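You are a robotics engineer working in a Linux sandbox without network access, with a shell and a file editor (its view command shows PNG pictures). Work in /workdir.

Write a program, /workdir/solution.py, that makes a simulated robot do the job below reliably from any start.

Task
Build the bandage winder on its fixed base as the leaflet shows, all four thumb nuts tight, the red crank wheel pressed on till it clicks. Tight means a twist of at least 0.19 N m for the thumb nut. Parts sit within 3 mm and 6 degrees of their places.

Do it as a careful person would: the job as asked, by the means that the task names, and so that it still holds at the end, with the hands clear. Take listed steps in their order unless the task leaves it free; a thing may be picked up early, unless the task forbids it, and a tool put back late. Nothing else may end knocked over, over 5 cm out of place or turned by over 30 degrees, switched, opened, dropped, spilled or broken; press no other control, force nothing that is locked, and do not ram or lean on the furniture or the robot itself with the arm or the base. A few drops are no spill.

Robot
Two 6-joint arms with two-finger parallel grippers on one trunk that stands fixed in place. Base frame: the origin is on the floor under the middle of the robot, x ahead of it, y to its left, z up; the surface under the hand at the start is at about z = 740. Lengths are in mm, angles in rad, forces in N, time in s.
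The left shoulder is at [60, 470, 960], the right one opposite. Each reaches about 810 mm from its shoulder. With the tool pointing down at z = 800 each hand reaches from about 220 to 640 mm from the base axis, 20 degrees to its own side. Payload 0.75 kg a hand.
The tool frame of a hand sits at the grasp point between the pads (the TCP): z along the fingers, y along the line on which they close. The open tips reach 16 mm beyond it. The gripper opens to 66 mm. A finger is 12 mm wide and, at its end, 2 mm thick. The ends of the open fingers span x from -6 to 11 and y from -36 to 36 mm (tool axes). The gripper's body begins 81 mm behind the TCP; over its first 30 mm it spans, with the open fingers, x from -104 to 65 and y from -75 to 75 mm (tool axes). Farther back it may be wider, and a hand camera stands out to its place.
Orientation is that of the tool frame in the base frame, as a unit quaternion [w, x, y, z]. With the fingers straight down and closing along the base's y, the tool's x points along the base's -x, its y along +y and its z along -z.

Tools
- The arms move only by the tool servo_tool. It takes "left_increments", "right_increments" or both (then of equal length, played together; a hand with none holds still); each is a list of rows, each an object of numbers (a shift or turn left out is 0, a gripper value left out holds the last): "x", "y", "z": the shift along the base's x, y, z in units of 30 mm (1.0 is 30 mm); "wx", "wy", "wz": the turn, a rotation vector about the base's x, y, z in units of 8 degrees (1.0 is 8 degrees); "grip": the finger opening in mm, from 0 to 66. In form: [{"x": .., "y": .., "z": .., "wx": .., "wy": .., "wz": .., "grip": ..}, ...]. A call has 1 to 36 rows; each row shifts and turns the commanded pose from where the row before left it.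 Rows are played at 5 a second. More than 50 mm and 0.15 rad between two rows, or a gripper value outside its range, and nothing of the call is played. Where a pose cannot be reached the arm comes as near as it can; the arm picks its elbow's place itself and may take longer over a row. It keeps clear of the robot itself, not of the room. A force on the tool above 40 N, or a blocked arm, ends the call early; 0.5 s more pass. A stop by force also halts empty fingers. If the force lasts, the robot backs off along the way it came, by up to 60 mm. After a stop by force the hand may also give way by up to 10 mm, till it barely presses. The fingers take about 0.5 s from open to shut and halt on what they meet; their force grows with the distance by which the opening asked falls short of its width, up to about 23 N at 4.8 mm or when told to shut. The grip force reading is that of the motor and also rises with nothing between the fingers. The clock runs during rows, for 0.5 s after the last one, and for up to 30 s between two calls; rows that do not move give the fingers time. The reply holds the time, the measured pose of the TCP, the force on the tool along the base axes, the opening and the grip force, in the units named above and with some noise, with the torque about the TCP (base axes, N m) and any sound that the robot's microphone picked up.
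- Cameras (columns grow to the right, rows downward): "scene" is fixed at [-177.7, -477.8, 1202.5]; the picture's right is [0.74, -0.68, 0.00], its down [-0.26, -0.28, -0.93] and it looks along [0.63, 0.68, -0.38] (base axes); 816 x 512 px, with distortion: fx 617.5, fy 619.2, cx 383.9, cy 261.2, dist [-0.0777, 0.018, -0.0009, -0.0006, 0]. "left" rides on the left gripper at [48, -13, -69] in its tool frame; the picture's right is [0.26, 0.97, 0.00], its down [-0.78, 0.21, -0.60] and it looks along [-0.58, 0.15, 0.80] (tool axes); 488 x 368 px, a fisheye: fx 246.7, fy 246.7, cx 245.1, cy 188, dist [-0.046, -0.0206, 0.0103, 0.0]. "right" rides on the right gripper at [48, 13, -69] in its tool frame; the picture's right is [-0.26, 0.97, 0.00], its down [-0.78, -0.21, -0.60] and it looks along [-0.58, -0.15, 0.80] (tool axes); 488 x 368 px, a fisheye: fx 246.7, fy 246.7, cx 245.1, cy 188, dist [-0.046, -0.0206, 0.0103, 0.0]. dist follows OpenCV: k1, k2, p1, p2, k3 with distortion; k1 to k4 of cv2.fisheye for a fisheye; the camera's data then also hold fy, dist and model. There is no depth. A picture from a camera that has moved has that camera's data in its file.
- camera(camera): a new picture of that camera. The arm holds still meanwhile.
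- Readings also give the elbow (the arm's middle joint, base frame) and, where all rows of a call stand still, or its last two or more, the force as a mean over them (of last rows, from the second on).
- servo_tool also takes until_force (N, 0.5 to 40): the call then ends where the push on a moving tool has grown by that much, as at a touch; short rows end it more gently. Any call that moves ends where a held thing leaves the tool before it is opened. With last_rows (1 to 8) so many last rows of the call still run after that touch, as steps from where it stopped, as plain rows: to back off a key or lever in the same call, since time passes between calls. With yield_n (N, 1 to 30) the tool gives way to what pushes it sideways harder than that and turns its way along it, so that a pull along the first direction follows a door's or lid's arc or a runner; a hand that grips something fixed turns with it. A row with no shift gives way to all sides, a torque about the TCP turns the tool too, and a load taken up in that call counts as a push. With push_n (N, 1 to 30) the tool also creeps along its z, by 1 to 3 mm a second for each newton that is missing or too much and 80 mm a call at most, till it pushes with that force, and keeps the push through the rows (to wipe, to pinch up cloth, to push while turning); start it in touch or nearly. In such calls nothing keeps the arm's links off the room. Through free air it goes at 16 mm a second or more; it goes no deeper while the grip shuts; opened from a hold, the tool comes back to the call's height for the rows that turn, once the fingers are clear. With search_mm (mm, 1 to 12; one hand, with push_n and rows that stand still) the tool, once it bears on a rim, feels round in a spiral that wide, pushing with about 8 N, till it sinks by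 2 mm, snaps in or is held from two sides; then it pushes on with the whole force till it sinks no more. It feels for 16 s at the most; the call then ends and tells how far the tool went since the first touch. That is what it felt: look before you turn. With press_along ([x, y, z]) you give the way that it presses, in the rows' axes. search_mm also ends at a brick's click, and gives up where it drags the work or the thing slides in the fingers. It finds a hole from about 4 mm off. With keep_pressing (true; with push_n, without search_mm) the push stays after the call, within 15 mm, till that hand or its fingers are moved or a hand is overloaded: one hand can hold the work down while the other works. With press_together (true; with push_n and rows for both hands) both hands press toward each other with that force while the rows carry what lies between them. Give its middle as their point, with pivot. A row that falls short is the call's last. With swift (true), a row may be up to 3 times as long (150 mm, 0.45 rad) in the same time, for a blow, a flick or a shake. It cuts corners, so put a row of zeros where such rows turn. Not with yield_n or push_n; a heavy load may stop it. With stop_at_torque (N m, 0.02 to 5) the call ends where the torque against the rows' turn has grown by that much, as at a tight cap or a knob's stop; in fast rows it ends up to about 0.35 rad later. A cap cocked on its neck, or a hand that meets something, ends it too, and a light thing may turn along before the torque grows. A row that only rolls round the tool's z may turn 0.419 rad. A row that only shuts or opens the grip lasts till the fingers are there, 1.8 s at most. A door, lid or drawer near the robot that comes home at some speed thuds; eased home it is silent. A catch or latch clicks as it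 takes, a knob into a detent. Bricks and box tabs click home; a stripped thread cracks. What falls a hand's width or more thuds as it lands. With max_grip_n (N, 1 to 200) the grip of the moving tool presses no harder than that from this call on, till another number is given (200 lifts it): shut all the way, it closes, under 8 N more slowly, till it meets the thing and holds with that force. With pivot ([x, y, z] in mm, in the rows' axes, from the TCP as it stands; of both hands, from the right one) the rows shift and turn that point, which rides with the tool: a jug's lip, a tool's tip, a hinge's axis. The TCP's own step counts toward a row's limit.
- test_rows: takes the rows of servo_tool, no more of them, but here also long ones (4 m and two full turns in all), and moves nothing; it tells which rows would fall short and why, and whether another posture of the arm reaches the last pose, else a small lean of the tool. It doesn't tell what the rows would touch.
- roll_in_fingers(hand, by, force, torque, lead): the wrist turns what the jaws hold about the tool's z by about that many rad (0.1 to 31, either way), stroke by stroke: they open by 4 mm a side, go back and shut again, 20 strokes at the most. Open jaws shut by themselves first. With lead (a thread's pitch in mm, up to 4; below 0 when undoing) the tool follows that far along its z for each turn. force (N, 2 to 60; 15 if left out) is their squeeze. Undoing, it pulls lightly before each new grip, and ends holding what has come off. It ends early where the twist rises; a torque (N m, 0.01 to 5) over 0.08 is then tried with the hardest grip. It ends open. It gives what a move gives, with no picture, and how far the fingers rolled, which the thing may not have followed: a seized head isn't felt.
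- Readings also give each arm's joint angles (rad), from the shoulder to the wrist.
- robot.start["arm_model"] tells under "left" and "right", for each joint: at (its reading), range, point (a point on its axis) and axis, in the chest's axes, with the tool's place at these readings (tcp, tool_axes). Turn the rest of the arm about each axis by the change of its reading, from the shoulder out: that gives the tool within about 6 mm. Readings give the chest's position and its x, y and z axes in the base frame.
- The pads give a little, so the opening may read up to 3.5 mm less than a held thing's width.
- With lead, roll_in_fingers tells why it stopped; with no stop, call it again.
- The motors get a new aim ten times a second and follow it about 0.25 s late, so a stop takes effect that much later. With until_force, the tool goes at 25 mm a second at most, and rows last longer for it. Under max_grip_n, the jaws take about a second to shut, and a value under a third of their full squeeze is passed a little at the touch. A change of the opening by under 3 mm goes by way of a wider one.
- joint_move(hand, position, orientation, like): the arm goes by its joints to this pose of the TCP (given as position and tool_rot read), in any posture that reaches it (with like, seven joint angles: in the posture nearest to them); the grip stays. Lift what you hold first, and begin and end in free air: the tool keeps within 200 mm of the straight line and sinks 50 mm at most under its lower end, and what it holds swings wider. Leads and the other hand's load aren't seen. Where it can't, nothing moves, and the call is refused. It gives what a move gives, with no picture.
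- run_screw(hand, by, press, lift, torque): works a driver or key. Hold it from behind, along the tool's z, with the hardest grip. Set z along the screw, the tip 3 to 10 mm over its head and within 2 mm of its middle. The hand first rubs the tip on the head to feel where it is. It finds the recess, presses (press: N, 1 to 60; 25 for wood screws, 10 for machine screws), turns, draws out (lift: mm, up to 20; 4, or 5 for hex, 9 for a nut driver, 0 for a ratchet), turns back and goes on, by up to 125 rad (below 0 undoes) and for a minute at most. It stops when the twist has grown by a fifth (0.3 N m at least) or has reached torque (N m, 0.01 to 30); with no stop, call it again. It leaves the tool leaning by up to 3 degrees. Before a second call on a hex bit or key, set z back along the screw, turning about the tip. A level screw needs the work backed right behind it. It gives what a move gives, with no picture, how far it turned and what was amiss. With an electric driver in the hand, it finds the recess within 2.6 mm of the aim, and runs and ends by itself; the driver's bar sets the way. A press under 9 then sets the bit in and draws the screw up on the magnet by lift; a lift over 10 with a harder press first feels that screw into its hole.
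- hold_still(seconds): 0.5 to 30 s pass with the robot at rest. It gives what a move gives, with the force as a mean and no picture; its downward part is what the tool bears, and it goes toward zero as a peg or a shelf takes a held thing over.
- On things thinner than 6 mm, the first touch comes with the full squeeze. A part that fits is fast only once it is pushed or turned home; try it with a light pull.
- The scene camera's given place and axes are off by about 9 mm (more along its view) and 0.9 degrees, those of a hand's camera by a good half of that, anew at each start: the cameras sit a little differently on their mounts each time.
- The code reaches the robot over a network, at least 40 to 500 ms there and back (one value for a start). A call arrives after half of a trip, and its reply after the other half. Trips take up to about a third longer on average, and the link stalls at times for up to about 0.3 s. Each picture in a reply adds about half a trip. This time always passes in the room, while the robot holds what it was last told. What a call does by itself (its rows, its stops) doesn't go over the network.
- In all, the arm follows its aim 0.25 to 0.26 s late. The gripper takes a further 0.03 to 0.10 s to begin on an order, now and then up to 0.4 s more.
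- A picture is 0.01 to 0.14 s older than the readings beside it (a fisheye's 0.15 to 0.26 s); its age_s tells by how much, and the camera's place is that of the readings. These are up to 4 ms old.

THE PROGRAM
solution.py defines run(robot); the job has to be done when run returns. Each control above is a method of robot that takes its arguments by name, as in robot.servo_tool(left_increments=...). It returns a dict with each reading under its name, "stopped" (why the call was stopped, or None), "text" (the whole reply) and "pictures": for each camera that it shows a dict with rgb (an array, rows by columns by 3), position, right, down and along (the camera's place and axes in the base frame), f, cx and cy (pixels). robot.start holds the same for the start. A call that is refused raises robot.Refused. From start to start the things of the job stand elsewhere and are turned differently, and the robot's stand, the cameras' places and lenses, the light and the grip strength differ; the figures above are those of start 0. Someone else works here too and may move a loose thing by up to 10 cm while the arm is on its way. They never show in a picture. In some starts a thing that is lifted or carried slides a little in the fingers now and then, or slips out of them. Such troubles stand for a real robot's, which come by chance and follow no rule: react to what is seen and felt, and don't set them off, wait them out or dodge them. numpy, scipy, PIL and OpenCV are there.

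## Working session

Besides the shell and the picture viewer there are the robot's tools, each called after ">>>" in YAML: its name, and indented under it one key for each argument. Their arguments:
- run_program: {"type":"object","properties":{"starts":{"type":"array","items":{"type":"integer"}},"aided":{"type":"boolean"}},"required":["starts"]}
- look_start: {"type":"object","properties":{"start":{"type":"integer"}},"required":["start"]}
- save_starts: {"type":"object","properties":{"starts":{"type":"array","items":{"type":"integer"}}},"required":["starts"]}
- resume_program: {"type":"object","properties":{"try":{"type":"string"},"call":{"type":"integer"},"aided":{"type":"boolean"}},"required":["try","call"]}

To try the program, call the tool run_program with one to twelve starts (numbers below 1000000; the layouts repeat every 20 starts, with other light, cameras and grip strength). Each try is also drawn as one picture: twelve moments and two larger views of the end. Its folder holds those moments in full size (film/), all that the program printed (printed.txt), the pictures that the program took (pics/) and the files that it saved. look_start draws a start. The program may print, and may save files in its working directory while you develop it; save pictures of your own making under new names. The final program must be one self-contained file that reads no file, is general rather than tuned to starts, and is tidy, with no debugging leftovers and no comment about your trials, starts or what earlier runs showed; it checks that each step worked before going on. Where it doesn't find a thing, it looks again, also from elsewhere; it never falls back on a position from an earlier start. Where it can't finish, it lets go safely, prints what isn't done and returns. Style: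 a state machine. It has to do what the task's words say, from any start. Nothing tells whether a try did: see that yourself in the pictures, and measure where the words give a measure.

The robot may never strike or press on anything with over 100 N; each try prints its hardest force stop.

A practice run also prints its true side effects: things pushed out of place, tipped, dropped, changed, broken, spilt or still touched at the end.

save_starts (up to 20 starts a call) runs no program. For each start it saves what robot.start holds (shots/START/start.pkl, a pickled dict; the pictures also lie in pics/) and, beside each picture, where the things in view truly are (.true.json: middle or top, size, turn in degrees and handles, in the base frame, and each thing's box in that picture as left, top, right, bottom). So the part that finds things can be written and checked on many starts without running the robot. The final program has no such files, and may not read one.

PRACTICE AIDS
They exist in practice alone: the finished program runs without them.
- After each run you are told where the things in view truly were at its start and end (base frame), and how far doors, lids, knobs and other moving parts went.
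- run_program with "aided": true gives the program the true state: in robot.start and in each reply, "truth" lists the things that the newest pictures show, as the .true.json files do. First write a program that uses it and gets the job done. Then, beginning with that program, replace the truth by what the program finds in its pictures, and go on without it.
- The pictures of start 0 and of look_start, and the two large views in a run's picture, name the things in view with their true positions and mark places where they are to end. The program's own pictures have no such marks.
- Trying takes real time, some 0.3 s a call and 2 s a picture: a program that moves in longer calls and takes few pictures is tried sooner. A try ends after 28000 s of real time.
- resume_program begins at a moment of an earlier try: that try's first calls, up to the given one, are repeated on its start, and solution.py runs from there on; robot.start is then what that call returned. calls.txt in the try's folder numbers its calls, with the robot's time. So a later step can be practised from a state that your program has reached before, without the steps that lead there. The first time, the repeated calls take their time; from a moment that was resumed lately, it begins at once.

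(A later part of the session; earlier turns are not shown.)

```bash
cd /workdir; ls; wc -l src/*.py dev/*.py; cat src/a_geometry.py src/b_models.py
```

```text
__pycache__
bak
dev
pics
runs
shots
solution.py
src
src_old
start0
tmp
   279 src/a_geometry.py
    89 src/b_models.py
   279 src/c_vision.py
   243 src/d_arm.py
   322 src/e_world.py
   202 src/f_plan.py
   382 src/g_job.py
    14 dev/base.py
    26 dev/cam.py
    11 dev/crop.py
    11 dev/e1.py
    36 dev/e2.py
    29 dev/e3.py
     7 dev/ed.py
    41 dev/harness.py
    31 dev/lib0.py
    22 dev/lib1.py
    10 dev/mont.py
    44 dev/shapes.py
    96 dev/tools.py
    17 dev/x1.py
    23 dev/x2.py
    17 dev/x3.py
    14 dev/x4.py
    24 dev/x5.py
     3 dev/x6.py
    54 dev/x7.py
    13 dev/x8.py
    32 dev/x9.py
  2371 total
"""Builds the bandage winder on its fixed base with two soft arms and their hand cameras.

Lengths are in mm.  A pose is a 4 x 4 matrix.  The motors' readings miss the true hand by several
degrees, so every step is steered by fitting solid models of the parts to the hand pictures.
"""
import functools
import itertools
from collections import namedtuple
from types import SimpleNamespace

import cv2
import numpy as np
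from scipy.ndimage import find_objects
from scipy.spatial import ConvexHull
from scipy.spatial.transform import Rotation

# ---------------------------------------------------------------------------------------------
# Poses
# ---------------------------------------------------------------------------------------------
DEG = np.pi / 180


def pose(position=(0, 0, 0), rotation=None):
    T = np.eye(4)
    T[:3, 3] = position
    if rotation is not None:
        T[:3, :3] = rotation
    return T


def shift(x=0.0, y=0.0, z=0.0):
    return pose((x, y, z))


def rotation(vector):
    return cv2.Rodrigues(np.asarray(vector, float))[0]


def rotation_vector(R):
    return Rotation.from_matrix(R[:3, :3]).as_rotvec()


def spin(axis, angles):
    """The turn about an axis by an angle in rad, or one turn for each of many angles."""
    i, j = (("xyz".index(axis) + k) % 3 for k in (1, 2))
    T = np.tile(np.eye(4), np.shape(angles) + (1, 1))
    T[..., i, i] = T[..., j, j] = np.cos(angles)
    T[..., j, i], T[..., i, j] = np.sin(angles), -np.sin(angles)
    return T


def turn(axis, degrees):
    return spin(axis, np.asarray(degrees) * DEG)


def twist(x):
    """The pose of a small motion: a shift x[:3] and a rotation vector x[3:]."""
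    return pose(x[:3], rotation(x[3:6]))


def adjoint(T):
    """Takes a twist in the frame T to the outer frame."""
    R, (x, y, z) = T[:3, :3], T[:3, 3]
    return np.block([[R, np.array([[0, -z, y], [z, 0, -x], [-y, x, 0]]) @ R], [np.zeros((3, 3)), R]])


def inv(T):
    return np.linalg.inv(T)


def apply(T, points):
    """Points moved by a pose, or by each of many poses."""
    return np.asarray(points, float) @ np.swapaxes(T[..., :3, :3], -1, -2) + (T[:3, 3] if T.ndim == 2 else T[..., None, :3, 3])


def gap(A, B):
    """What takes A to B: the shift of the origin and the rotation vector, both in outer axes."""
    return np.r_[B[:3, 3] - A[:3, 3], rotation_vector(B[:3, :3] @ A[:3, :3].T)]


def moved(T, step):
    """The inverse of gap: moved(A, gap(A, B)) is B."""
    return pose(T[:3, 3] + step[:3], rotation(step[3:]) @ T[:3, :3])


def heading(T):
    return np.arctan2(T[1, 0], T[0, 0]) / DEG


def flat(x, y, z, yaw=0.0):
    return shift(x, y, z) @ turn("z", yaw)


def norm(v):
    return float(np.linalg.norm(v))


def wrap(degrees, period=360.0):
    return (degrees + period / 2) % period - period / 2


def ramp(x, low, high):
    """0 at low, 1 at high."""
    return np.clip((x - low) / (high - low), 0, 1)


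def sigmas(mm, degrees):
    """Standard deviations of a twist."""
    return np.r_[np.ones(3) * mm, np.ones(3) * np.asarray(degrees) * DEG]


def on_table(mm, degrees):
    return sigmas((mm, mm, 0), (0, 0, degrees))


DOWN = turn("y", 180)       # the tool pointing down, its camera toward the robot


# ---------------------------------------------------------------------------------------------
# Solid models: unions of convex solids, each of one material
# ---------------------------------------------------------------------------------------------
MATERIALS = ("other", "brown", "label", "steel", "blue", "wood", "brass", "cream", "red", "black",
             "finger", "hole")
MATERIAL = {name: i for i, name in enumerate(MATERIALS)}
GLOSSY = [MATERIAL[name] for name in ("brown", "blue", "wood")]     # these mirror at a glancing angle


class Solid:
    def __init__(self, points, material):
        self.points = np.asarray(points, float)
        self.material = MATERIAL[material]
        hull = ConvexHull(self.points)
        self.planes = hull.equations[np.unique(hull.equations.round(5) + 0.0, axis=0, return_index=True)[1]]
        edges, faces = [], []
        for i, (corners, neighbours) in enumerate(zip(hull.simplices, hull.neighbors)):
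            for k, j in enumerate(neighbours):
                if j > i and hull.equations[i, :3] @ hull.equations[j, :3] < 0.9999:
                    edges.append(np.delete(corners, k))
                    faces.append(hull.equations[[i, j]])
        self.edges, self.faces = np.array(edges), np.array(faces)
        self.triangles = self.points[hull.simplices]

    def skin(self, spacing):
        """Points all over the surface."""
        points = [self.points]
        for corners in self.triangles:
            n = int(np.linalg.norm(corners - np.roll(corners, 1, axis=0), axis=1).max() / spacing) + 1
            points.append(np.array([(i, j, n - i - j) for i in range(n + 1) for j in range(n + 1 - i)]) @ corners / n)
        return np.vstack(points)


def box(xs, ys, zs, material):
    return Solid(list(itertools.product(xs, ys, zs)), material)


def rod(axis, span, radius, material, at=(0, 0), sides=16):
    """A prism along an axis; at is its middle in the two other axes, radius may differ by end."""
    angles = (np.arange(sides) + 0.5) * 2 * np.pi / sides
    ring = np.c_[np.cos(angles), np.sin(angles)] * 2 / (1 + np.cos(np.pi / sides))
    ends = zip(span, np.ones(2) * radius)
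    return Solid(np.vstack([np.insert(ring * r + at, "xyz".index(axis), s, axis=1) for s, r in ends]), material)


class Model:
    def __init__(self, *solids):
        self.solids = solids
        first = np.cumsum([0] + [len(s.points) for s in solids])
        self.points = np.vstack([s.points for s in solids])
        self.edges = np.vstack([s.edges + k for s, k in zip(solids, first)])
        self.faces = np.vstack([s.faces for s in solids])
        self.edge_material = np.concatenate([[s.material] * len(s.edges) for s in solids])
        self.sharp = np.sum(self.faces[:, 0, :3] * self.faces[:, 1, :3], axis=1) < 0.6
        self.middles = np.array([s.points.mean(axis=0) for s in solids])
        self.radii = np.array([np.linalg.norm(s.points - m, axis=1).max() for s, m in zip(solids, self.middles)])
        self.middle = (self.points.min(axis=0) + self.points.max(axis=0)) / 2
        self.radius = np.linalg.norm(self.points - self.middle, axis=1).max()
        self.underside = self.points[:, 2].min()
        skin = np.vstack([s.skin(7) for s in solids])
        self.skin = skin[np.unique(np.rint(skin / 6), axis=0, return_index=True)[1]]
        self.hull = np.vstack([self.points, self.points[self.edges].mean(axis=1)])
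        self.hull = self.hull[np.unique(np.rint(self.hull / 25), axis=0, return_index=True)[1]]

    def cast(self, origin, rays):
        """Distance, material and normal where rays from origin (model axes) first meet the model."""
        depth = np.full(len(rays), np.inf)
        material = np.zeros(len(rays), int)
        normal = np.zeros((len(rays), 3))
        to_middle = self.middles - origin
        near = np.sum(to_middle ** 2, axis=1) - (rays @ to_middle.T) ** 2 < self.radii ** 2
        for solid, chosen in zip(self.solids, near.T):
            index = np.flatnonzero(chosen)
            if not len(index):
                continue
            slope = rays[index] @ solid.planes[:, :3].T
            t = -(solid.planes[:, :3] @ origin + solid.planes[:, 3]) / np.where(slope == 0, 1e-12, slope)
            entering = np.where(slope < 0, t, -np.inf)
            face = entering.argmax(axis=1)
            enter = entering.max(axis=1)
            hit = (enter < np.where(slope >= 0, t, np.inf).min(axis=1)) & (enter > 0) & (enter < depth[index])
            index = index[hit]
            depth[index], material[index], normal[index] = enter[hit], solid.material, solid.planes[face[hit], :3]
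        return depth, material, normal


# ---------------------------------------------------------------------------------------------
# What is believed of all poses: a Kalman filter over a tree of frames
# ---------------------------------------------------------------------------------------------
class Belief:
    """Unknowns of unit scale with their covariance.  Each Frame owns six of them."""

    def __init__(self):
        self.x, self.P, self.stamp = np.zeros(0), np.zeros((0, 0)), 0

    def claim(self):
        count = len(self.x)
        self.x, self.P = np.pad(self.x, (0, 6)), np.pad(self.P, (0, 6))
        self.P[count:, count:] = np.eye(6)
        return slice(count, count + 6)

    def set(self, x):
        self.x = x
        self.stamp += 1

    def forget(self, slots, keep=0.0):
        factor = np.ones(len(self.x))
        factor[slots] = keep
        self.P = self.P * np.outer(factor, factor) + np.diag(1 - factor ** 2)
        self.set(self.x * factor)

    def align(self, a, b):
        """Makes the likeliest change that brings two frames together."""
        start = self.x
        for _ in range(4):
            slopes = adjoint(inv(shift(*a.T[:3, 3]))) @ (a.slopes() - b.slopes())
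            gain = self.P @ slopes.T @ inv(slopes @ self.P @ slopes.T + np.diag(sigmas(0.2, 0.1) ** 2))
            self.set(start + gain @ (gap(a.T, b.T) + slopes @ (self.x - start)))


class Frame:
    """A pose in a parent frame, uncertain by a twist; with a model, it is a body."""

    def __init__(self, belief, model=None):
        self.belief, self.model, self.slots = belief, model, belief.claim()
        self.put(None, np.eye(4))

    def put(self, parent, T, sigma=np.zeros(6), about=None):
        """Sets the pose anew.  The twist acts in the frame about, which is T if left out."""
        self.parent, self.sigma, self.about = parent, sigma, T if about is None else about
        self.rest, self.stamp = inv(self.about) @ T, None
        self.belief.forget(self.slots)
        return self

    @property
    def offset(self):
        return self.belief.x[self.slots] * self.sigma

    @property
    def local(self):
        return self.about @ twist(self.offset) @ self.rest

    @property
    def T(self):
        if self.stamp != self.belief.stamp:
            self.stamp, self.kept = self.belief.stamp, self.parent.T @ self.local if self.parent else self.local
        return self.kept

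    def own_slopes(self):
        return adjoint(self.T @ inv(self.rest))

    def slopes(self):
        """The twist of this frame, about the base frame's origin, for each unknown."""
        slopes = self.parent.slopes() if self.parent else np.zeros((6, len(self.belief.x)))
        slopes[:, self.slots] = self.own_slopes() * self.sigma
        return slopes

    def spread(self):
        """Standard deviations of the origin and of the turn."""
        slopes = adjoint(inv(shift(*self.T[:3, 3]))) @ self.slopes()
        return np.sqrt(np.abs(np.sum(slopes @ self.belief.P * slopes, axis=1)))


# ---------------------------------------------------------------------------------------------
# The kit.  Origins lie in the middle of the underside; rollers and spindle have theirs on the axis.
# ---------------------------------------------------------------------------------------------
TABLE = 740.0
PLATE_HEIGHT = 18.0
STUD_PLACE, STUD_HEIGHT = 70.0, 77.5
CHEEK_HEIGHT, BAR_HEIGHT, NUT_HEIGHT = 56.0, 12.0, 16.0
ROLLER_SLOTS = ((-24.0, 24.0), (-48.0, 42.0), (0.0, 42.0))      # x and floor, in the leaflet's order
NOTCH_X, NOTCH_FLOOR = 37.0, 36.0
SPINDLE_HEIGHT, SPINDLE_TIP, SPINDLE_STOP = 49.0, -103.7, -88.0
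WHEEL_THICKNESS = 19.0
RACK_NOTCHES, RACK_AXIS = (-60.0, -20.0, 20.0, 60.0), dict(roller=20.0, spindle=21.0)
BOTH = (-1, 1)
PAD = np.array([3.8, 0.0, 10.0])        # in the tool's axes, the middle of the patch that the fingers touch with


def holes(top):
    return [rod("z", (top - 1, top + 0.1), 3.35, "hole", (a * STUD_PLACE, 0), 12) for a in BOTH]


def cheek_solids():
    ys, top = (-7.87, 7.87), CHEEK_HEIGHT - 0.1
    cuts = sorted([(x, 4.55, floor) for x, floor in ROLLER_SLOTS] + [(NOTCH_X, 11.6, NOTCH_FLOOR)])
    for x, half, floor in cuts:
        yield box((x - half, x + half), ys, (0.1, floor - 0.1), "blue")
    xs = [-82.9] + [x + a * half for x, half, _ in cuts for a in BOTH] + [82.9]
    for a, b in zip(xs[::2], xs[1::2]):
        bevelled = [(a + 1.5 * (a > xs[0]), top), (b - 1.5 * (b < xs[-1]), top)]
        yield Solid([(x, y, z) for x, z in [*itertools.product((a, b), (0.1, top - 1.1)), *bevelled] for y in ys], "blue")
    yield from holes(top)


def bearing_solids():
    yield box((-11, 11), (-11.4, 11.4), (0.1, 8), "brass")
    for a in BOTH:
        yield box((a * 5.5, a * 11), (-11.4, 11.4), (0.1, 19.2), "brass")
        for b in BOTH:
            yield box((a * 5.5, a * 15.9), (b * 8.5, b * 11.4), (0.1, 19.2), "brass")


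def rack_solids():
    yield box((-17, 17), (-70, 70), (0, 3), "wood")
    for b in BOTH:
        ys = (b * 65.2, b * 74.8)
        yield box((-74.7, 74.7), ys, (0, 15.7), "wood")
        for x, a in itertools.product(RACK_NOTCHES, BOTH):
            yield box((x + a * 6, x + a * 11.8), ys, (15, 21.7), "wood")


def finger_solids(s):
    waist = [(15, s * 4.3, -30), (-16.7, s * 4.3, -30), (18.6, s * 20.8, -30), (-9, s * 20.8, -30)]
    root = [(26, s * 6, -38), (26, s * 40, -38), (31, s * 9, -55), (31, s * 42, -55), (-27, s * 7, -47),
            (24, s * 8, -81), (-34, s * 8, -81), (24, s * 42, -81), (-25, s * 42, -81)]
    tip = [(x, y, 16) for x in (9.3, -0.6) for y in (0, s * 1.7)]
    return Solid(tip + waist, "finger"), Solid(waist + root, "finger")


def gripper_solids(s):
    yield box((-22, 20), (-55, 55), (-95, -72), "finger")
    yield box((-27, 20), (-26, 26), (-128, -93), "finger")
    yield box((-28, 28), (-28, 28), (-215, -128), "finger")
    yield box((43, 65), (s * 6, s * 24), (-89, -67), "finger")
    yield box((20, 45), (s * 10, s * 20), (-86, -78), "finger")
    for corners in (((-95, -94), (-105, -116), (-60, -136), (-49, -112)), ((-25, -108), (-55, -116), (-55, -134), (-25, -130))):
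        yield Solid([(x, b * 22, z) for x, z in corners for b in BOTH], "finger")


PLATE = Model(box((-94.75, 94.75), (-99.75, 99.75), (0.5 - PLATE_HEIGHT, 0), "brown"),
              box((-89.2, -70.9), (-50.2, 50.2), (-1, 0.2), "label"),
              *[rod("z", (-1, 0.3), 3.85, "steel", (a * 45.4, b * 90.6), 12) for a in BOTH for b in BOTH],
              *[rod("z", (0, STUD_HEIGHT - 0.5), 2.9, "steel", (a * STUD_PLACE, b * STUD_PLACE), 12)
                for a in BOTH for b in BOTH])
FINGERS = {s: Model(*finger_solids(s)) for s in BOTH}
GRIPPER = {"left": Model(*gripper_solids(-1)), "right": Model(*gripper_solids(1))}
MODELS = dict(
    plate=PLATE,
    rack=Model(*rack_solids()),
    cheek=Model(*cheek_solids()),
    bar=Model(box((-82.9, 82.9), (-7.9, 7.9), (0.1, 11.95), "wood"), *holes(11.95)),
    bearing=Model(*bearing_solids()),
    nut=Model(rod("z", (0.1, 15.85), 12.3, "black", sides=20)),
    roller=Model(rod("y", (-60, 60), 6.9, "cream"), rod("y", (-76.9, 76.9), 3.85, "steel")),
    spindle=Model(rod("y", (-54.5, 54.5), 7.3, "steel"), rod("y", (-84.5, 83.6), 5, "steel"),
                  *[rod("y", (a * 54.5, a * 57.5), 8.8, "steel") for a in BOTH],
                  rod("y", (-84.5, SPINDLE_STOP), 6.85, "steel"), rod("y", (SPINDLE_STOP, SPINDLE_TIP), 3.8, "steel")),
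    wheel=Model(rod("z", (0.1, WHEEL_THICKNESS), 25.9, "red", sides=24),
                rod("z", (WHEEL_THICKNESS - 1, 44), 5.6, "black", (16.8, 0))))
```

```bash
cd /workdir; cat src/c_vision.py
```

```text
# ---------------------------------------------------------------------------------------------
# Pictures and the fitting of models to them
# ---------------------------------------------------------------------------------------------
def disc(radius):
    return cv2.getStructuringElement(cv2.MORPH_ELLIPSE, (2 * radius + 1,) * 2)


class Picture:
    """A fisheye picture, white-balanced on the table.  camera is the Frame that it was taken from."""

    def __init__(self, data, camera):
        self.camera = camera
        self.focal = np.array([data["f"], data["fy"]])
        self.centre = np.array([data["cx"], data["cy"]])
        self.dist = np.asarray(data["dist"], float)
        rgb = cv2.GaussianBlur(data["rgb"].astype(np.float32), (0, 0), 0.6)
        grey = rgb.mean(axis=2)
        pale = np.ptp(rgb, axis=2) < 0.28 * rgb.max(axis=2)
        low, high = np.percentile(grey[pale & (grey > 0.4 * np.percentile(grey, 97))], [25, 75])
        self.rgb = rgb / np.median(rgb[pale & (grey >= low) & (grey <= high)], axis=0)
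        rows, columns = np.indices(grey.shape)
        self.valid = np.hypot(columns - self.centre[0], rows - self.centre[1]) < 0.965 * self.focal[0]
        self.valid[:2] = self.valid[-2:] = self.valid[:, :2] = self.valid[:, -2:] = False
        self.likeness = self.classify()

    @property
    def T(self):
        return self.camera.T

    def classify(self):
        """For each material, how much each pixel looks like it (0 to 1)."""
        rgb = cv2.GaussianBlur(self.rgb, (0, 0), 0.6) + 0.03
        red, blue = np.log(rgb[..., 0] / rgb[..., 1]), np.log(rgb[..., 2] / rgb[..., 1])
        light = rgb[..., 1]
        warm = red - blue
        grey = ramp(np.hypot(red, blue), 0.28, 0.14)
        timber = ramp(warm, 0.25, 0.5) * ramp(red + 0.38 * blue, -0.03, 0.05) * ramp(red + blue, 0.45, 0.25)
        maps = dict(
            brown=timber * ramp(light, 1.0, 0.8),
            label=ramp(blue, -0.08, -0.16) * ramp(red, 0.2, 0.12) * ramp(light, 0.6, 0.8),
            steel=ramp(warm, 0.55, 0.3) * ramp(red, -0.45, -0.25) * ramp(light, 0.1, 0.2) * ramp(light, 1.05, 0.65),
            blue=ramp(warm, -0.14, -0.34) * ramp(blue, 0.04, 0.1),
            wood=timber * (0.55 * ramp(light, 0.05, 0.1) + 0.45 * ramp(light, 0.35, 0.55)),
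            brass=np.maximum(ramp(blue, -0.3, -0.55) * ramp(red + 0.38 * blue, 0.06, -0.03), ramp(blue, -0.48, -0.6) * ramp(red, 0.8, 0.6)),
            cream=ramp(warm, 0.03, 0.08) * ramp(warm, 0.35, 0.25) * (0.55 * ramp(light, 0.2, 0.3) + 0.45 * ramp(light, 0.95, 1.2)),
            red=ramp(red, 0.5, 0.85) * ramp(blue, -0.45, -0.25),
            black=grey * ramp(light, 0.6, 0.42),
            finger=grey * ramp(light, 0.55, 0.36))
        anything = np.ones_like(light)
        return np.stack([maps.get(name, anything) for name in MATERIALS]).astype(np.float32)

    def like(self, material):
        return self.likeness[MATERIAL[material]]

    def distort(self, angle):
        return angle * (1 + np.polyval(np.r_[self.dist[::-1], 0], angle ** 2))

    def project(self, points):
        """Pixels of points given in the camera's axes."""
        radius = np.hypot(points[:, 0], points[:, 1]) + 1e-9
        angle = np.minimum(np.arctan2(radius, points[:, 2]), 1.4)
        return self.centre + self.focal * points[:, :2] * (self.distort(angle) / radius)[:, None]

    def pixels(self, points):
        return self.project(apply(inv(self.T), np.atleast_2d(points)))

    def rays(self, pixels):
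        """Unit directions, in the base frame, of pixels."""
        xy = (np.atleast_2d(pixels) - self.centre) / self.focal
        radius = np.hypot(xy[:, 0], xy[:, 1]) + 1e-9
        angle = radius.copy()
        for _ in range(5):
            angle *= radius / self.distort(angle)
        return np.c_[xy * (np.sin(angle) / radius)[:, None], np.cos(angle)] @ self.T[:3, :3].T

    def on_level(self, pixels, z):
        rays = self.rays(pixels)
        return self.T[:3, 3] + rays * ((z - self.T[2, 3]) / np.minimum(rays[:, 2], -0.02))[:, None]

    def read(self, image, pixels, mode=cv2.INTER_LINEAR):
        """Values of an image at an array of pixels (rows x columns x 2)."""
        return cv2.remap(image, pixels.astype(np.float32), None, mode)

    def inside(self, pixels):
        column = np.clip(np.rint(pixels[..., 0]).astype(int), 0, self.valid.shape[1] - 1)
        row = np.clip(np.rint(pixels[..., 1]).astype(int), 0, self.valid.shape[0] - 1)
        return self.valid[row, column]

    def render(self, bodies, pixels):
        """Distance, body number, material and normal of what the models show at pixels."""
        rays = self.rays(pixels)
        depth, owner = np.full(len(rays), np.inf), np.full(len(rays), -1)
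        material, normal = np.zeros(len(rays), int), np.zeros((len(rays), 3))
        for number, body in enumerate(bodies):
            R, to_middle = body.T[:3, :3], apply(body.T, body.model.middle) - self.T[:3, 3]
            if not np.any(to_middle @ to_middle - (rays @ to_middle) ** 2 < body.model.radius ** 2):
                continue
            d, m, n = body.model.cast(apply(inv(body.T), self.T[:3, 3]), rays @ R)
            front = d < depth
            depth[front], owner[front], material[front], normal[front] = d[front], number, m[front], n[front] @ R.T
        return depth, owner, material, normal

    def cover(self, bodies, margin):
        """The pixels that bodies take up, widened by margin pixels."""
        mask = np.zeros(self.valid.shape, np.uint8)
        for body in bodies:
            for solid in body.model.solids:
                ends = solid.points[solid.edges]
                points = apply(inv(self.T) @ body.T, np.vstack([solid.points, ends.mean(axis=1)]))
                if points[:, 2].max() > 0:
                    cv2.fillConvexPoly(mask, cv2.convexHull(np.rint(self.project(points)).astype(np.int32)), 1)
        return cv2.dilate(mask, disc(margin)) > 0


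class Outline:
    """Points along the visible edges of a body in a picture, and where the picture has them."""

    def __init__(self, picture, body, others, spacing=4.0):
        self.picture, self.body = picture, body
        model, to_camera = body.model, inv(picture.T) @ body.T
        facing = model.faces @ np.r_[inv(to_camera)[:3, 3], 1] > 0
        shown = np.flatnonzero((facing[:, 0] != facing[:, 1]) | (facing[:, 0] & model.sharp))
        corners = picture.project(apply(to_camera, model.points))
        lengths = np.linalg.norm(np.diff(corners[model.edges[shown]], axis=1)[:, 0], axis=1)
        counts = np.where(lengths > 1, np.maximum(np.rint(lengths / spacing), 1), 0).astype(int)
        edge = np.repeat(shown, counts)
        along = (np.arange(len(edge)) - np.repeat(np.cumsum(counts) - counts, counts) + 0.5) / np.repeat(counts, counts)
        a, b = model.points[model.edges[edge, 0]], model.points[model.edges[edge, 1]]
        points = a + (b - a) * along[:, None]
        seen = apply(to_camera, points)
        pixels = picture.project(seen)
        tangent = picture.project(apply(to_camera, points + (b - a) * 1e-3)) - pixels
        normals = tangent[:, ::-1] * [1, -1] / (np.linalg.norm(tangent, axis=1)[:, None] + 1e-12)
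        distance = np.linalg.norm(seen, axis=1)

        sides = np.vstack([pixels - 0.7 * normals, pixels + 0.7 * normals]).reshape(-1, 2)
        rendered = picture.render([body] + [other for other in others if other is not body], sides)
        depth, owner, material, normal = (np.stack(np.split(values, 2)) for values in rendered)
        own = (owner == 0) & (np.abs(depth - distance) < 4 + 0.03 * distance) & (material == model.edge_material[edge])
        hidden = np.any((owner != 0) & (depth < distance - 3), axis=0)
        differs = (material[0] != material[1]) | (np.sum(normal[0] * normal[1], axis=1) < 0.6)
        differs &= np.any(material != MATERIAL["finger"], axis=0)
        glancing = np.abs(np.sum(normal * picture.rays(pixels), axis=2)) < 0.25
        material[glancing & np.isin(material, GLOSSY)] = MATERIAL["other"]
        differs &= np.any(material != MATERIAL["other"], axis=0)
        keep = own.any(axis=0) & ~hidden & differs & picture.inside(pixels) & (seen[:, 2] > 5)
        self.points, self.pixels, self.normals = points[keep], pixels[keep], normals[keep]
        self.edge, self.along, self.sides = edge[keep], along[keep], material[:, keep]
        self.target, self.weight = self.pixels, np.zeros(keep.sum())

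    def search(self, reach):
        """Looks up to reach pixels across each edge for the step between its two materials."""
        picture, count = self.picture, len(self.points)
        if not count:
            return self
        offsets = np.arange(-2 * int(reach) - 5, 2 * int(reach) + 6) / 2
        line = self.pixels[:, None] + offsets[None, :, None] * self.normals[:, None]
        tangent = (self.normals[:, ::-1] * [1, -1])[:, None]
        colours = sum(picture.read(picture.rgb, line + k * tangent) for k in (-1, 0, 1)) / 3
        slope = np.zeros(line.shape[:2])
        slope[:, 1:-1] = np.linalg.norm(colours[:, 2:] - colours[:, :-2], axis=2)
        likeness = {m: picture.read(picture.likeness[m], line) for m in np.unique(self.sides)}
        looks = np.array([[likeness[m][i] for i, m in enumerate(side)] for side in self.sides])
        shaded = 0.7 * ramp(colours.mean(axis=2), 0.3, 0.15)
        looks = np.maximum(looks, shaded * (self.sides[0] == self.sides[1])[:, None])
        vague = np.isin(self.sides, [MATERIAL["other"], MATERIAL["hole"]])[:, :, None]
        telling = np.where(self.sides[::-1] == MATERIAL["steel"], 0.65, 0.85)[:, :, None]
        looks = np.where(vague, 1 - telling * looks[::-1], looks)
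        agreement = looks[0][:, :-10] * looks[1][:, 10:]
        middle = slope[:, 5:-5]
        peak = (middle >= slope[:, 4:-6]) & (middle >= slope[:, 6:-4])
        valid = picture.inside(line)
        contrast = middle / np.clip(0.2 + 1.3 * colours[:, 5:-5].mean(axis=2), 0, 1)
        score = peak * agreement * np.minimum(contrast, 0.25) * valid[:, :-10] * valid[:, 10:]
        best = np.argmax(score * np.exp(-0.7 * (offsets[5:-5] / reach) ** 2), axis=1)
        rows = np.arange(count)
        before, at, after = (slope[rows, best + 5 + k] for k in (-1, 0, 1))
        fine = 0.25 * (after - before) / np.maximum(2 * at - before - after, 1e-6)
        self.target = self.pixels + (offsets[best + 5] + np.clip(fine, -0.25, 0.25))[:, None] * self.normals
        crease = self.sides[0] == self.sides[1]
        self.weight = ramp(score[rows, best], 0.008, 0.05) * np.where(crease, 0.6 * (reach < 5), 1.0)
        return self

    def misses(self):
        """Pixels by which the edge points miss what was found, for the poses as they are now."""
        pixels = self.picture.project(apply(inv(self.picture.T) @ self.body.T, self.points))
        return np.sum((pixels - self.target) * self.normals, axis=1)

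    def slopes(self):
        """How the misses change with a twist of the body in its own frame."""
        to_camera = inv(self.picture.T) @ self.body.T
        seen = apply(to_camera, self.points)
        pixels = self.picture.project(seen)
        by_shift = np.array([np.sum((self.picture.project(seen + 0.01 * axis) - pixels) * self.normals, axis=1)
                             for axis in to_camera[:3, :3].T]).T / 0.01
        return np.c_[by_shift, np.cross(self.points, by_shift)]

    def chain(self):
        """That twist for each unknown of the belief."""
        return adjoint(inv(self.body.T)) @ (self.body.slopes() - self.picture.camera.slopes())

    def doubt(self):
        """Pixels by which the edges may lie off where they are believed to be."""
        if not len(self.points):
            return 0.0
        slopes, chain = self.slopes(), self.chain()
        return float(np.sqrt(np.mean(np.sum(slopes @ (chain @ self.body.belief.P @ chain.T) * slopes, axis=1))))

    @property
    def hits(self):
        return (self.weight > 0.3) & (np.abs(self.misses()) < 1.2)

    def share(self, unseen):
        """The share of the edges that were found, among those that tell most about the least sure axis.

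        unseen is what an axis counts for that no edge tells about.
        """
        if not len(self.points):
            return 0.0
        telling = self.slopes()[:, :3] ** 2
        telling /= telling.sum(axis=1)[:, None]
        return float(np.min((self.hits @ telling[:, :2] + 0.5 * unseen) / (telling[:, :2].sum(axis=0) + 0.5)))


class Fit:
    """Changes the belief till the outlines of bodies lie on the edges in a picture.

    It has to be closed with keep() or undo().
    """

    EDGE_SIGMA = 1.5
    MODEL_SIGMA = sigmas(0.15, 0.1)

    def __init__(self, picture, bodies, hiding, widest=24):
        self.picture = picture
        self.belief = belief = picture.camera.belief
        self.start, self.prior = belief.x, inv(belief.P)
        self.information = self.prior
        outlines = [Outline(picture, body, hiding) for body in bodies]
        reaches = {o.body: np.clip(3 * o.doubt(), 4, widest) for o in outlines if len(o.points) > 5}
        outlines = [o for o in outlines if o.body in reaches]
        while outlines:
            for outline in outlines:
                outline.search(round(reaches[outline.body]))
            chains = [outline.chain() for outline in outlines]
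            for part in (2, 3, 5):
                self.step(outlines, chains, [max(reaches[o.body] / part, 0.5) for o in outlines])
            if max(reaches.values()) <= 2:
                break
            reaches = {body: max(0.6 * reach, 2) for body, reach in reaches.items()}
            outlines = [Outline(picture, body, hiding) for body in reaches]
        self.outlines = {outline.body: outline for outline in outlines}

    def share(self, body, unseen=1.0):
        return self.outlines[body].share(unseen) if body in self.outlines else 0.0

    def match(self, body):
        """The share of all edges of a body that were found."""
        return float(np.mean(self.outlines[body].hits)) if body in self.outlines and len(self.outlines[body].points) else 0.0

    def step(self, outlines, chains, scales):
        self.information, pull = self.prior.copy(), self.prior @ (self.belief.x - self.start)
        for outline, chain, scale in zip(outlines, chains, scales):
            misses, slopes = outline.misses(), outline.slopes()
            weight = outline.weight / (1 + (misses / scale) ** 2) ** 2 / max(self.EDGE_SIGMA, scale) ** 2
            own = slopes.T @ (slopes * weight[:, None])
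            trust = inv(np.eye(6) + own * self.MODEL_SIGMA ** 2)
            self.information += chain.T @ (trust @ own) @ chain
            pull += chain.T @ (trust @ (slopes.T @ (weight * misses)))
        self.belief.set(self.belief.x - np.linalg.solve(self.information, pull))

    def keep(self):
        P = inv(self.information)
        self.belief.P = (P + P.T) / 2

    def undo(self):
        self.belief.set(self.start)
```

```bash
cd /workdir; cat src/d_arm.py
```

```text
# ---------------------------------------------------------------------------------------------
# The arms
# ---------------------------------------------------------------------------------------------
JOINTS = [0, 1, 3, 4, 5, 6]     # the readings' third angle belongs to no joint
OPEN = 66.0
TRAVEL_LEVEL = TABLE + 135
DECK_FRONT, DECK_TOP = 180.0, 858.0     # the robot's own deck, which a hand has to keep clear of


class Trouble(Exception):
    """A step did not work."""


class Chain:
    """The kinematics of an arm about its shoulder, from robot.start["arm_model"].

    Both arms count their angles as the left one does; the joints that are mirrored have even ranges.
    """

    def __init__(self, start, side):
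        model = start["arm_model"][side]
        at, self.limits = np.array(model["at"])[JOINTS], np.array(model["range"])[JOINTS]
        _, shoulder, elbow, _, wrist, _ = np.array(model["point"])[JOINTS]
        self.shoulder = shift(*shoulder + start["chest position"])
        self.upper, self.fore, self.hand = norm(elbow - shoulder), norm(wrist - elbow), norm(model["tcp"] - wrist)
        out, _, up = apply(spin("z", -at[0] * model["axis"][0][2]), elbow - shoulder)
        self.lean = np.arctan2(out, up) - at[1]

    def frames(self, q):
        """The frame after each joint, and the tool's; q may hold many postures."""
        waist = spin("z", -q[..., 0])
        upper = waist @ spin("y", q[..., 1] + self.lean)
        fore = upper @ shift(z=self.upper) @ spin("y", q[..., 2] - self.lean - np.pi / 2)
        rolled = fore @ shift(x=self.fore) @ spin("x", -q[..., 3])
        bent = rolled @ spin("y", q[..., 4])
        tool = bent @ shift(x=self.hand) @ spin("x", -q[..., 5]) @ turn("y", 90)
        return waist, upper, fore, rolled, bent, tool

    def forward(self, q):
        return self.frames(q)[-1]

    def weight(self, q):
        """How the height of the arm's weight changes with each joint."""
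        _, _, elbow, wrist, _, tool = self.frames(q[..., None, :] + np.vstack([np.zeros(6), 0.001 * np.eye(6)]))
        heights = (0.5 * elbow + 1.05 * wrist + 0.45 * tool)[..., 2, 3]
        return (heights[..., 1:] - heights[..., :1]) / 0.001

    def screws(self, q):
        """The tool's twist about the shoulder for each joint."""
        return np.array([sign * adjoint(T)[:, axis] for T, sign, axis
                         in zip(self.frames(q), (-1, 1, 1, -1, 1, -1), (5, 4, 4, 3, 4, 5))]).T

    def inverse(self, T, least_bend=0.0):
        """Joint angles for one or many poses; a wrist out of reach is drawn in."""
        x, y, z = np.moveaxis(T[..., :3, 3] - self.hand * T[..., :3, 2], -1, 0)
        cosine = (x * x + y * y + z * z - self.upper ** 2 - self.fore ** 2) / (2 * self.upper * self.fore)
        bend = np.arccos(np.clip(cosine, -1, np.cos(least_bend)))
        lean = np.arctan2(np.hypot(x, y), z) - np.arctan2(self.fore * np.sin(bend), self.upper + self.fore * np.cos(bend))
        waist = -np.arctan2(y, x)
        R = spin("y", np.pi / 2 - lean - bend) @ spin("z", waist) @ T @ turn("y", -90)
        return np.stack([waist, lean - self.lean, bend + self.lean, -np.arctan2(R[..., 1, 0], -R[..., 2, 0]),
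                         np.arccos(np.clip(R[..., 0, 0], -1, 1)), -np.arctan2(R[..., 0, 1], R[..., 0, 2])], axis=-1)


class Links(Frame):
    """The end of a chain whose joints each read wrong by an unknown angle."""

    def __init__(self, base, chain, sigma):
        super().__init__(base.belief)
        self.put(base, np.eye(4), sigma)
        self.chain, self.q = chain, np.zeros(6)

    @property
    def local(self):
        return self.chain.forward(self.q + self.offset)

    def own_slopes(self):
        return adjoint(self.parent.T) @ self.chain.screws(self.q + self.offset)


class Arm:
    """An arm that is steered by true poses of its hand.

    Friction lets each joint trail its command by up to BAND, so commands lead by that much.  They
    also make up for the sag of the joints under the arm's weight.
    """

    BAND = np.array([3.0, 19.0, 7.0, 3.0, 3.0, 3.0]) / 1000
    SAG = np.array([0.0, 16.6, 3.2, 57.0, 38.0, 0.0]) / 1000 / 500
    LEAST_BEND = 0.4

    def __init__(self, robot, belief, side):
        self.robot, self.belief, self.side = robot, belief, side
        self.chain = Chain(robot.start, side)
        self.base = Frame(belief).put(None, self.chain.shoulder, sigmas(7, 0.6))
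        self.links = Links(self.base, self.chain, np.array([0.02, 0.03, 0.04, 0.04, 0.04, 0.08]))
        self.flange = Frame(belief).put(self.links, np.eye(4), sigmas(2.5, 0.7))
        self.hand = Frame(belief).put(self.flange, np.eye(4), sigmas(0.7, 0.15))
        self.camera = Frame(belief)
        self.body = Frame(belief, GRIPPER[side]).put(self.hand, np.eye(4))
        self.fingers = [Frame(belief, FINGERS[s]) for s in BOTH]
        self.load, self.reply, self.last_view = None, robot.start, None
        self.read(robot.start)
        self.command = self.q
        self.mount_camera(robot.start["pictures"][side])

    def read(self, reply):
        w, x, y, z = reply[self.side + "_tool_rot"]
        self.reading = pose(reply[self.side + "_position"], Rotation.from_quat([x, y, z, w]).as_matrix())
        self.links.q = self.chain.inverse(inv(self.chain.shoulder) @ self.reading)
        self.width, self.reply = reply[self.side + "_gripper_width"], reply
        self.force, self.torque = np.array(reply[self.side + "_wrist_force"]), np.array(reply[self.side + "_ft_torque"])
        for finger, s in zip(self.fingers, BOTH):
            finger.put(self.hand, shift(y=s * self.width / 2))

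    def mount_camera(self, data):
        """Finds how the camera sits on the hand from the fingers in its picture."""
        axes = Rotation.from_matrix(np.array([data["right"], data["down"], data["along"]]).T).as_matrix()
        self.camera.put(self.hand, inv(self.reading) @ pose(data["position"], axes), sigmas(5, 0.4))
        picture = Picture(data, self.camera)
        picture.valid[250:] = False
        Fit(picture, self.fingers, self.fingers)
        self.camera.put(self.hand, self.camera.local)

    def snap(self):
        """A picture.  The calibration's local error is forgotten as the posture changes."""
        if self.last_view is not None:
            self.belief.forget(self.hand.slots, 0.98 * np.exp(-norm(self.q - self.last_view) ** 2 / 0.25))
        self.last_view = self.q
        return Picture(self.robot.camera(camera=self.side)["pictures"][self.side], self.camera)

    @property
    def q(self):
        return self.links.q

    @property
    def T(self):
        return self.hand.T

    def poses(self, q):
        return self.base.T @ self.chain.forward(q + self.links.offset) @ self.flange.local @ self.hand.local

    def joints(self, T):
        least_bend = self.LEAST_BEND - 0.1 + max(self.links.offset[2], 0)
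        T = inv(self.base.T) @ T @ inv(self.flange.local @ self.hand.local)
        return self.chain.inverse(T, least_bend) - self.links.offset

    def strain(self, T):
        """How awkward poses are: 0 is easy, and infinite is out of reach."""
        q = self.joints(T)
        bend = q[..., 2] - self.chain.lean + min(self.links.offset[2], 0)
        room = np.minimum(q - self.chain.limits[:, 0], self.chain.limits[:, 1] - q).min(axis=-1)
        possible = (bend > self.LEAST_BEND) & (room > 0.04) & (q[..., 4] > 0.17) & (np.abs(q[..., 3]) < 1.7)
        near, deck = possible & (T[..., 0, 3] < DECK_FRONT + 230), np.full(bend.shape, np.inf)
        points = apply(self.chain.shoulder @ self.chain.forward(q[near]), self.body.model.hull)
        deck[near] = np.maximum(points[..., 0] - DECK_FRONT, points[..., 2] - DECK_TOP).min(axis=-1)
        terms = ramp(bend, 0.8, self.LEAST_BEND), ramp(q[..., 4], 0.6, 0.17), ramp(room, 0.3, 0.04), ramp(deck, 30, 6)
        return np.where(possible & (deck > 6), 2 * np.sum(np.square(terms), axis=0), np.inf)

    def send(self, commands, grip=None, **options):
        """Plays joint commands as rows, once the fingers have gone to the opening grip."""
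        joints = np.vstack([self.command, commands])
        poses = self.chain.forward(joints + self.SAG * self.chain.weight(joints))
        rows = [] if grip is None else [dict(grip=float(np.clip(grip, 0, OPEN)))]
        for a, b in zip(poses, poses[1:]):
            step = gap(a, b)
            parts = int(max(norm(step[:3]) / 49, norm(step[3:]) / 0.148)) + 1
            rows += [dict(zip(("x", "y", "z", "wx", "wy", "wz"), (step / parts / sigmas(30, 8)).tolist())) for _ in range(parts)]
        self.command = joints[-1]
        for first in range(0, len(rows), 36):
            self.read(self.robot.servo_tool(**{self.side + "_increments": rows[first:first + 36]}, **options))
            if self.reply["stopped"]:
                self.command = self.q
                raise Trouble(f"the {self.side} arm was stopped: {self.reply['stopped']}")

    def lead(self, path):
        """The commands that take the joints along a path."""
        commands, last = [], self.q
        lag = np.clip(self.command - self.q, -self.BAND, self.BAND)
        for q in path:
            moving = np.abs(q - last) > 0.0006
            lag, last = np.where(moving, np.sign(q - last) * self.BAND, lag), np.where(moving, q, last)
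            commands.append(last + lag)
        return commands, lag

    def push(self, path, rest=2, grip=None, **options):
        """Moves along joint angles that may lie beyond what the hand touches."""
        commands, lag = self.lead(path)
        self.send(commands + commands[-1:] * rest, grip, **options)
        return lag

    def follow(self, path, rest=3, grip=None):
        """Moves through free air, and learns from where the joints come to rest."""
        before, lag = self.q, self.push(path, rest, grip)
        lag = np.where(np.abs(self.q - before) > 0.002, lag, np.clip(self.command - self.q, -self.BAND, self.BAND))
        self.command = self.command + 0.7 * (self.q + lag - self.command)

    def line(self, T, step=20.0, start=None):
        """Joint angles along the straight way to a pose, easing in and out."""
        start = self.T if start is None else start
        way = gap(start, T)
        count = int(1.5 * max(norm(way[:3]) / step, norm(way[3:]) / (0.005 * step))) + 1
        return self.joints(np.array([moved(start, way * share) for share in easing(count)]))

    def arc(self, start, end, step=40.0):
        """Joint angles that run evenly from one posture to another, easing in and out."""
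        poses = self.chain.forward(np.linspace(start, end, 6))
        steps = np.array([gap(a, b) for a, b in zip(poses, poses[1:])])
        count = 7.5 * max(np.linalg.norm(steps[:, :3], axis=1).max() / step, np.linalg.norm(steps[:, 3:], axis=1).max() / 0.14)
        return start + easing(int(count) + 1)[:, None] * (end - start)

    def points(self, opening):
        """Points all over the hand, in its own axes."""
        return np.vstack([self.body.model.skin[::7]] + [points + (0, s * opening / 2, 0) for s in BOTH for points in
                                                    (FINGERS[s].solids[0].skin(9), FINGERS[s].skin[::5])])

    def travel(self, T, grip=None):
        """Moves the hand up, over all things on the table, and down to a pose."""
        points = self.points(OPEN)[::5]
        if self.load:
            points = np.vstack([points, apply(self.load.local, self.load.model.points)])

        def raised(poses):
            poses = np.array(poses)
            poses[:, 2, 3] += np.maximum(TRAVEL_LEVEL - apply(poses, points)[..., 2].min(axis=1), 0)
            return poses

        start, end = raised([self.T, T])
        across = self.joints(raised(self.poses(self.arc(self.joints(start), self.joints(end)))))
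        self.follow(np.vstack([self.line(start, 30), across, self.line(T, 25, end)]), grip=grip)

    def move(self, T, step=12.0):
        self.follow(self.line(T, step), rest=2)

    def grip(self, opening):
        self.send([self.command], opening)


def easing(count):
    shares = np.arange(1, count + 1) / count
    return shares ** 2 * (3 - 2 * shares)
```

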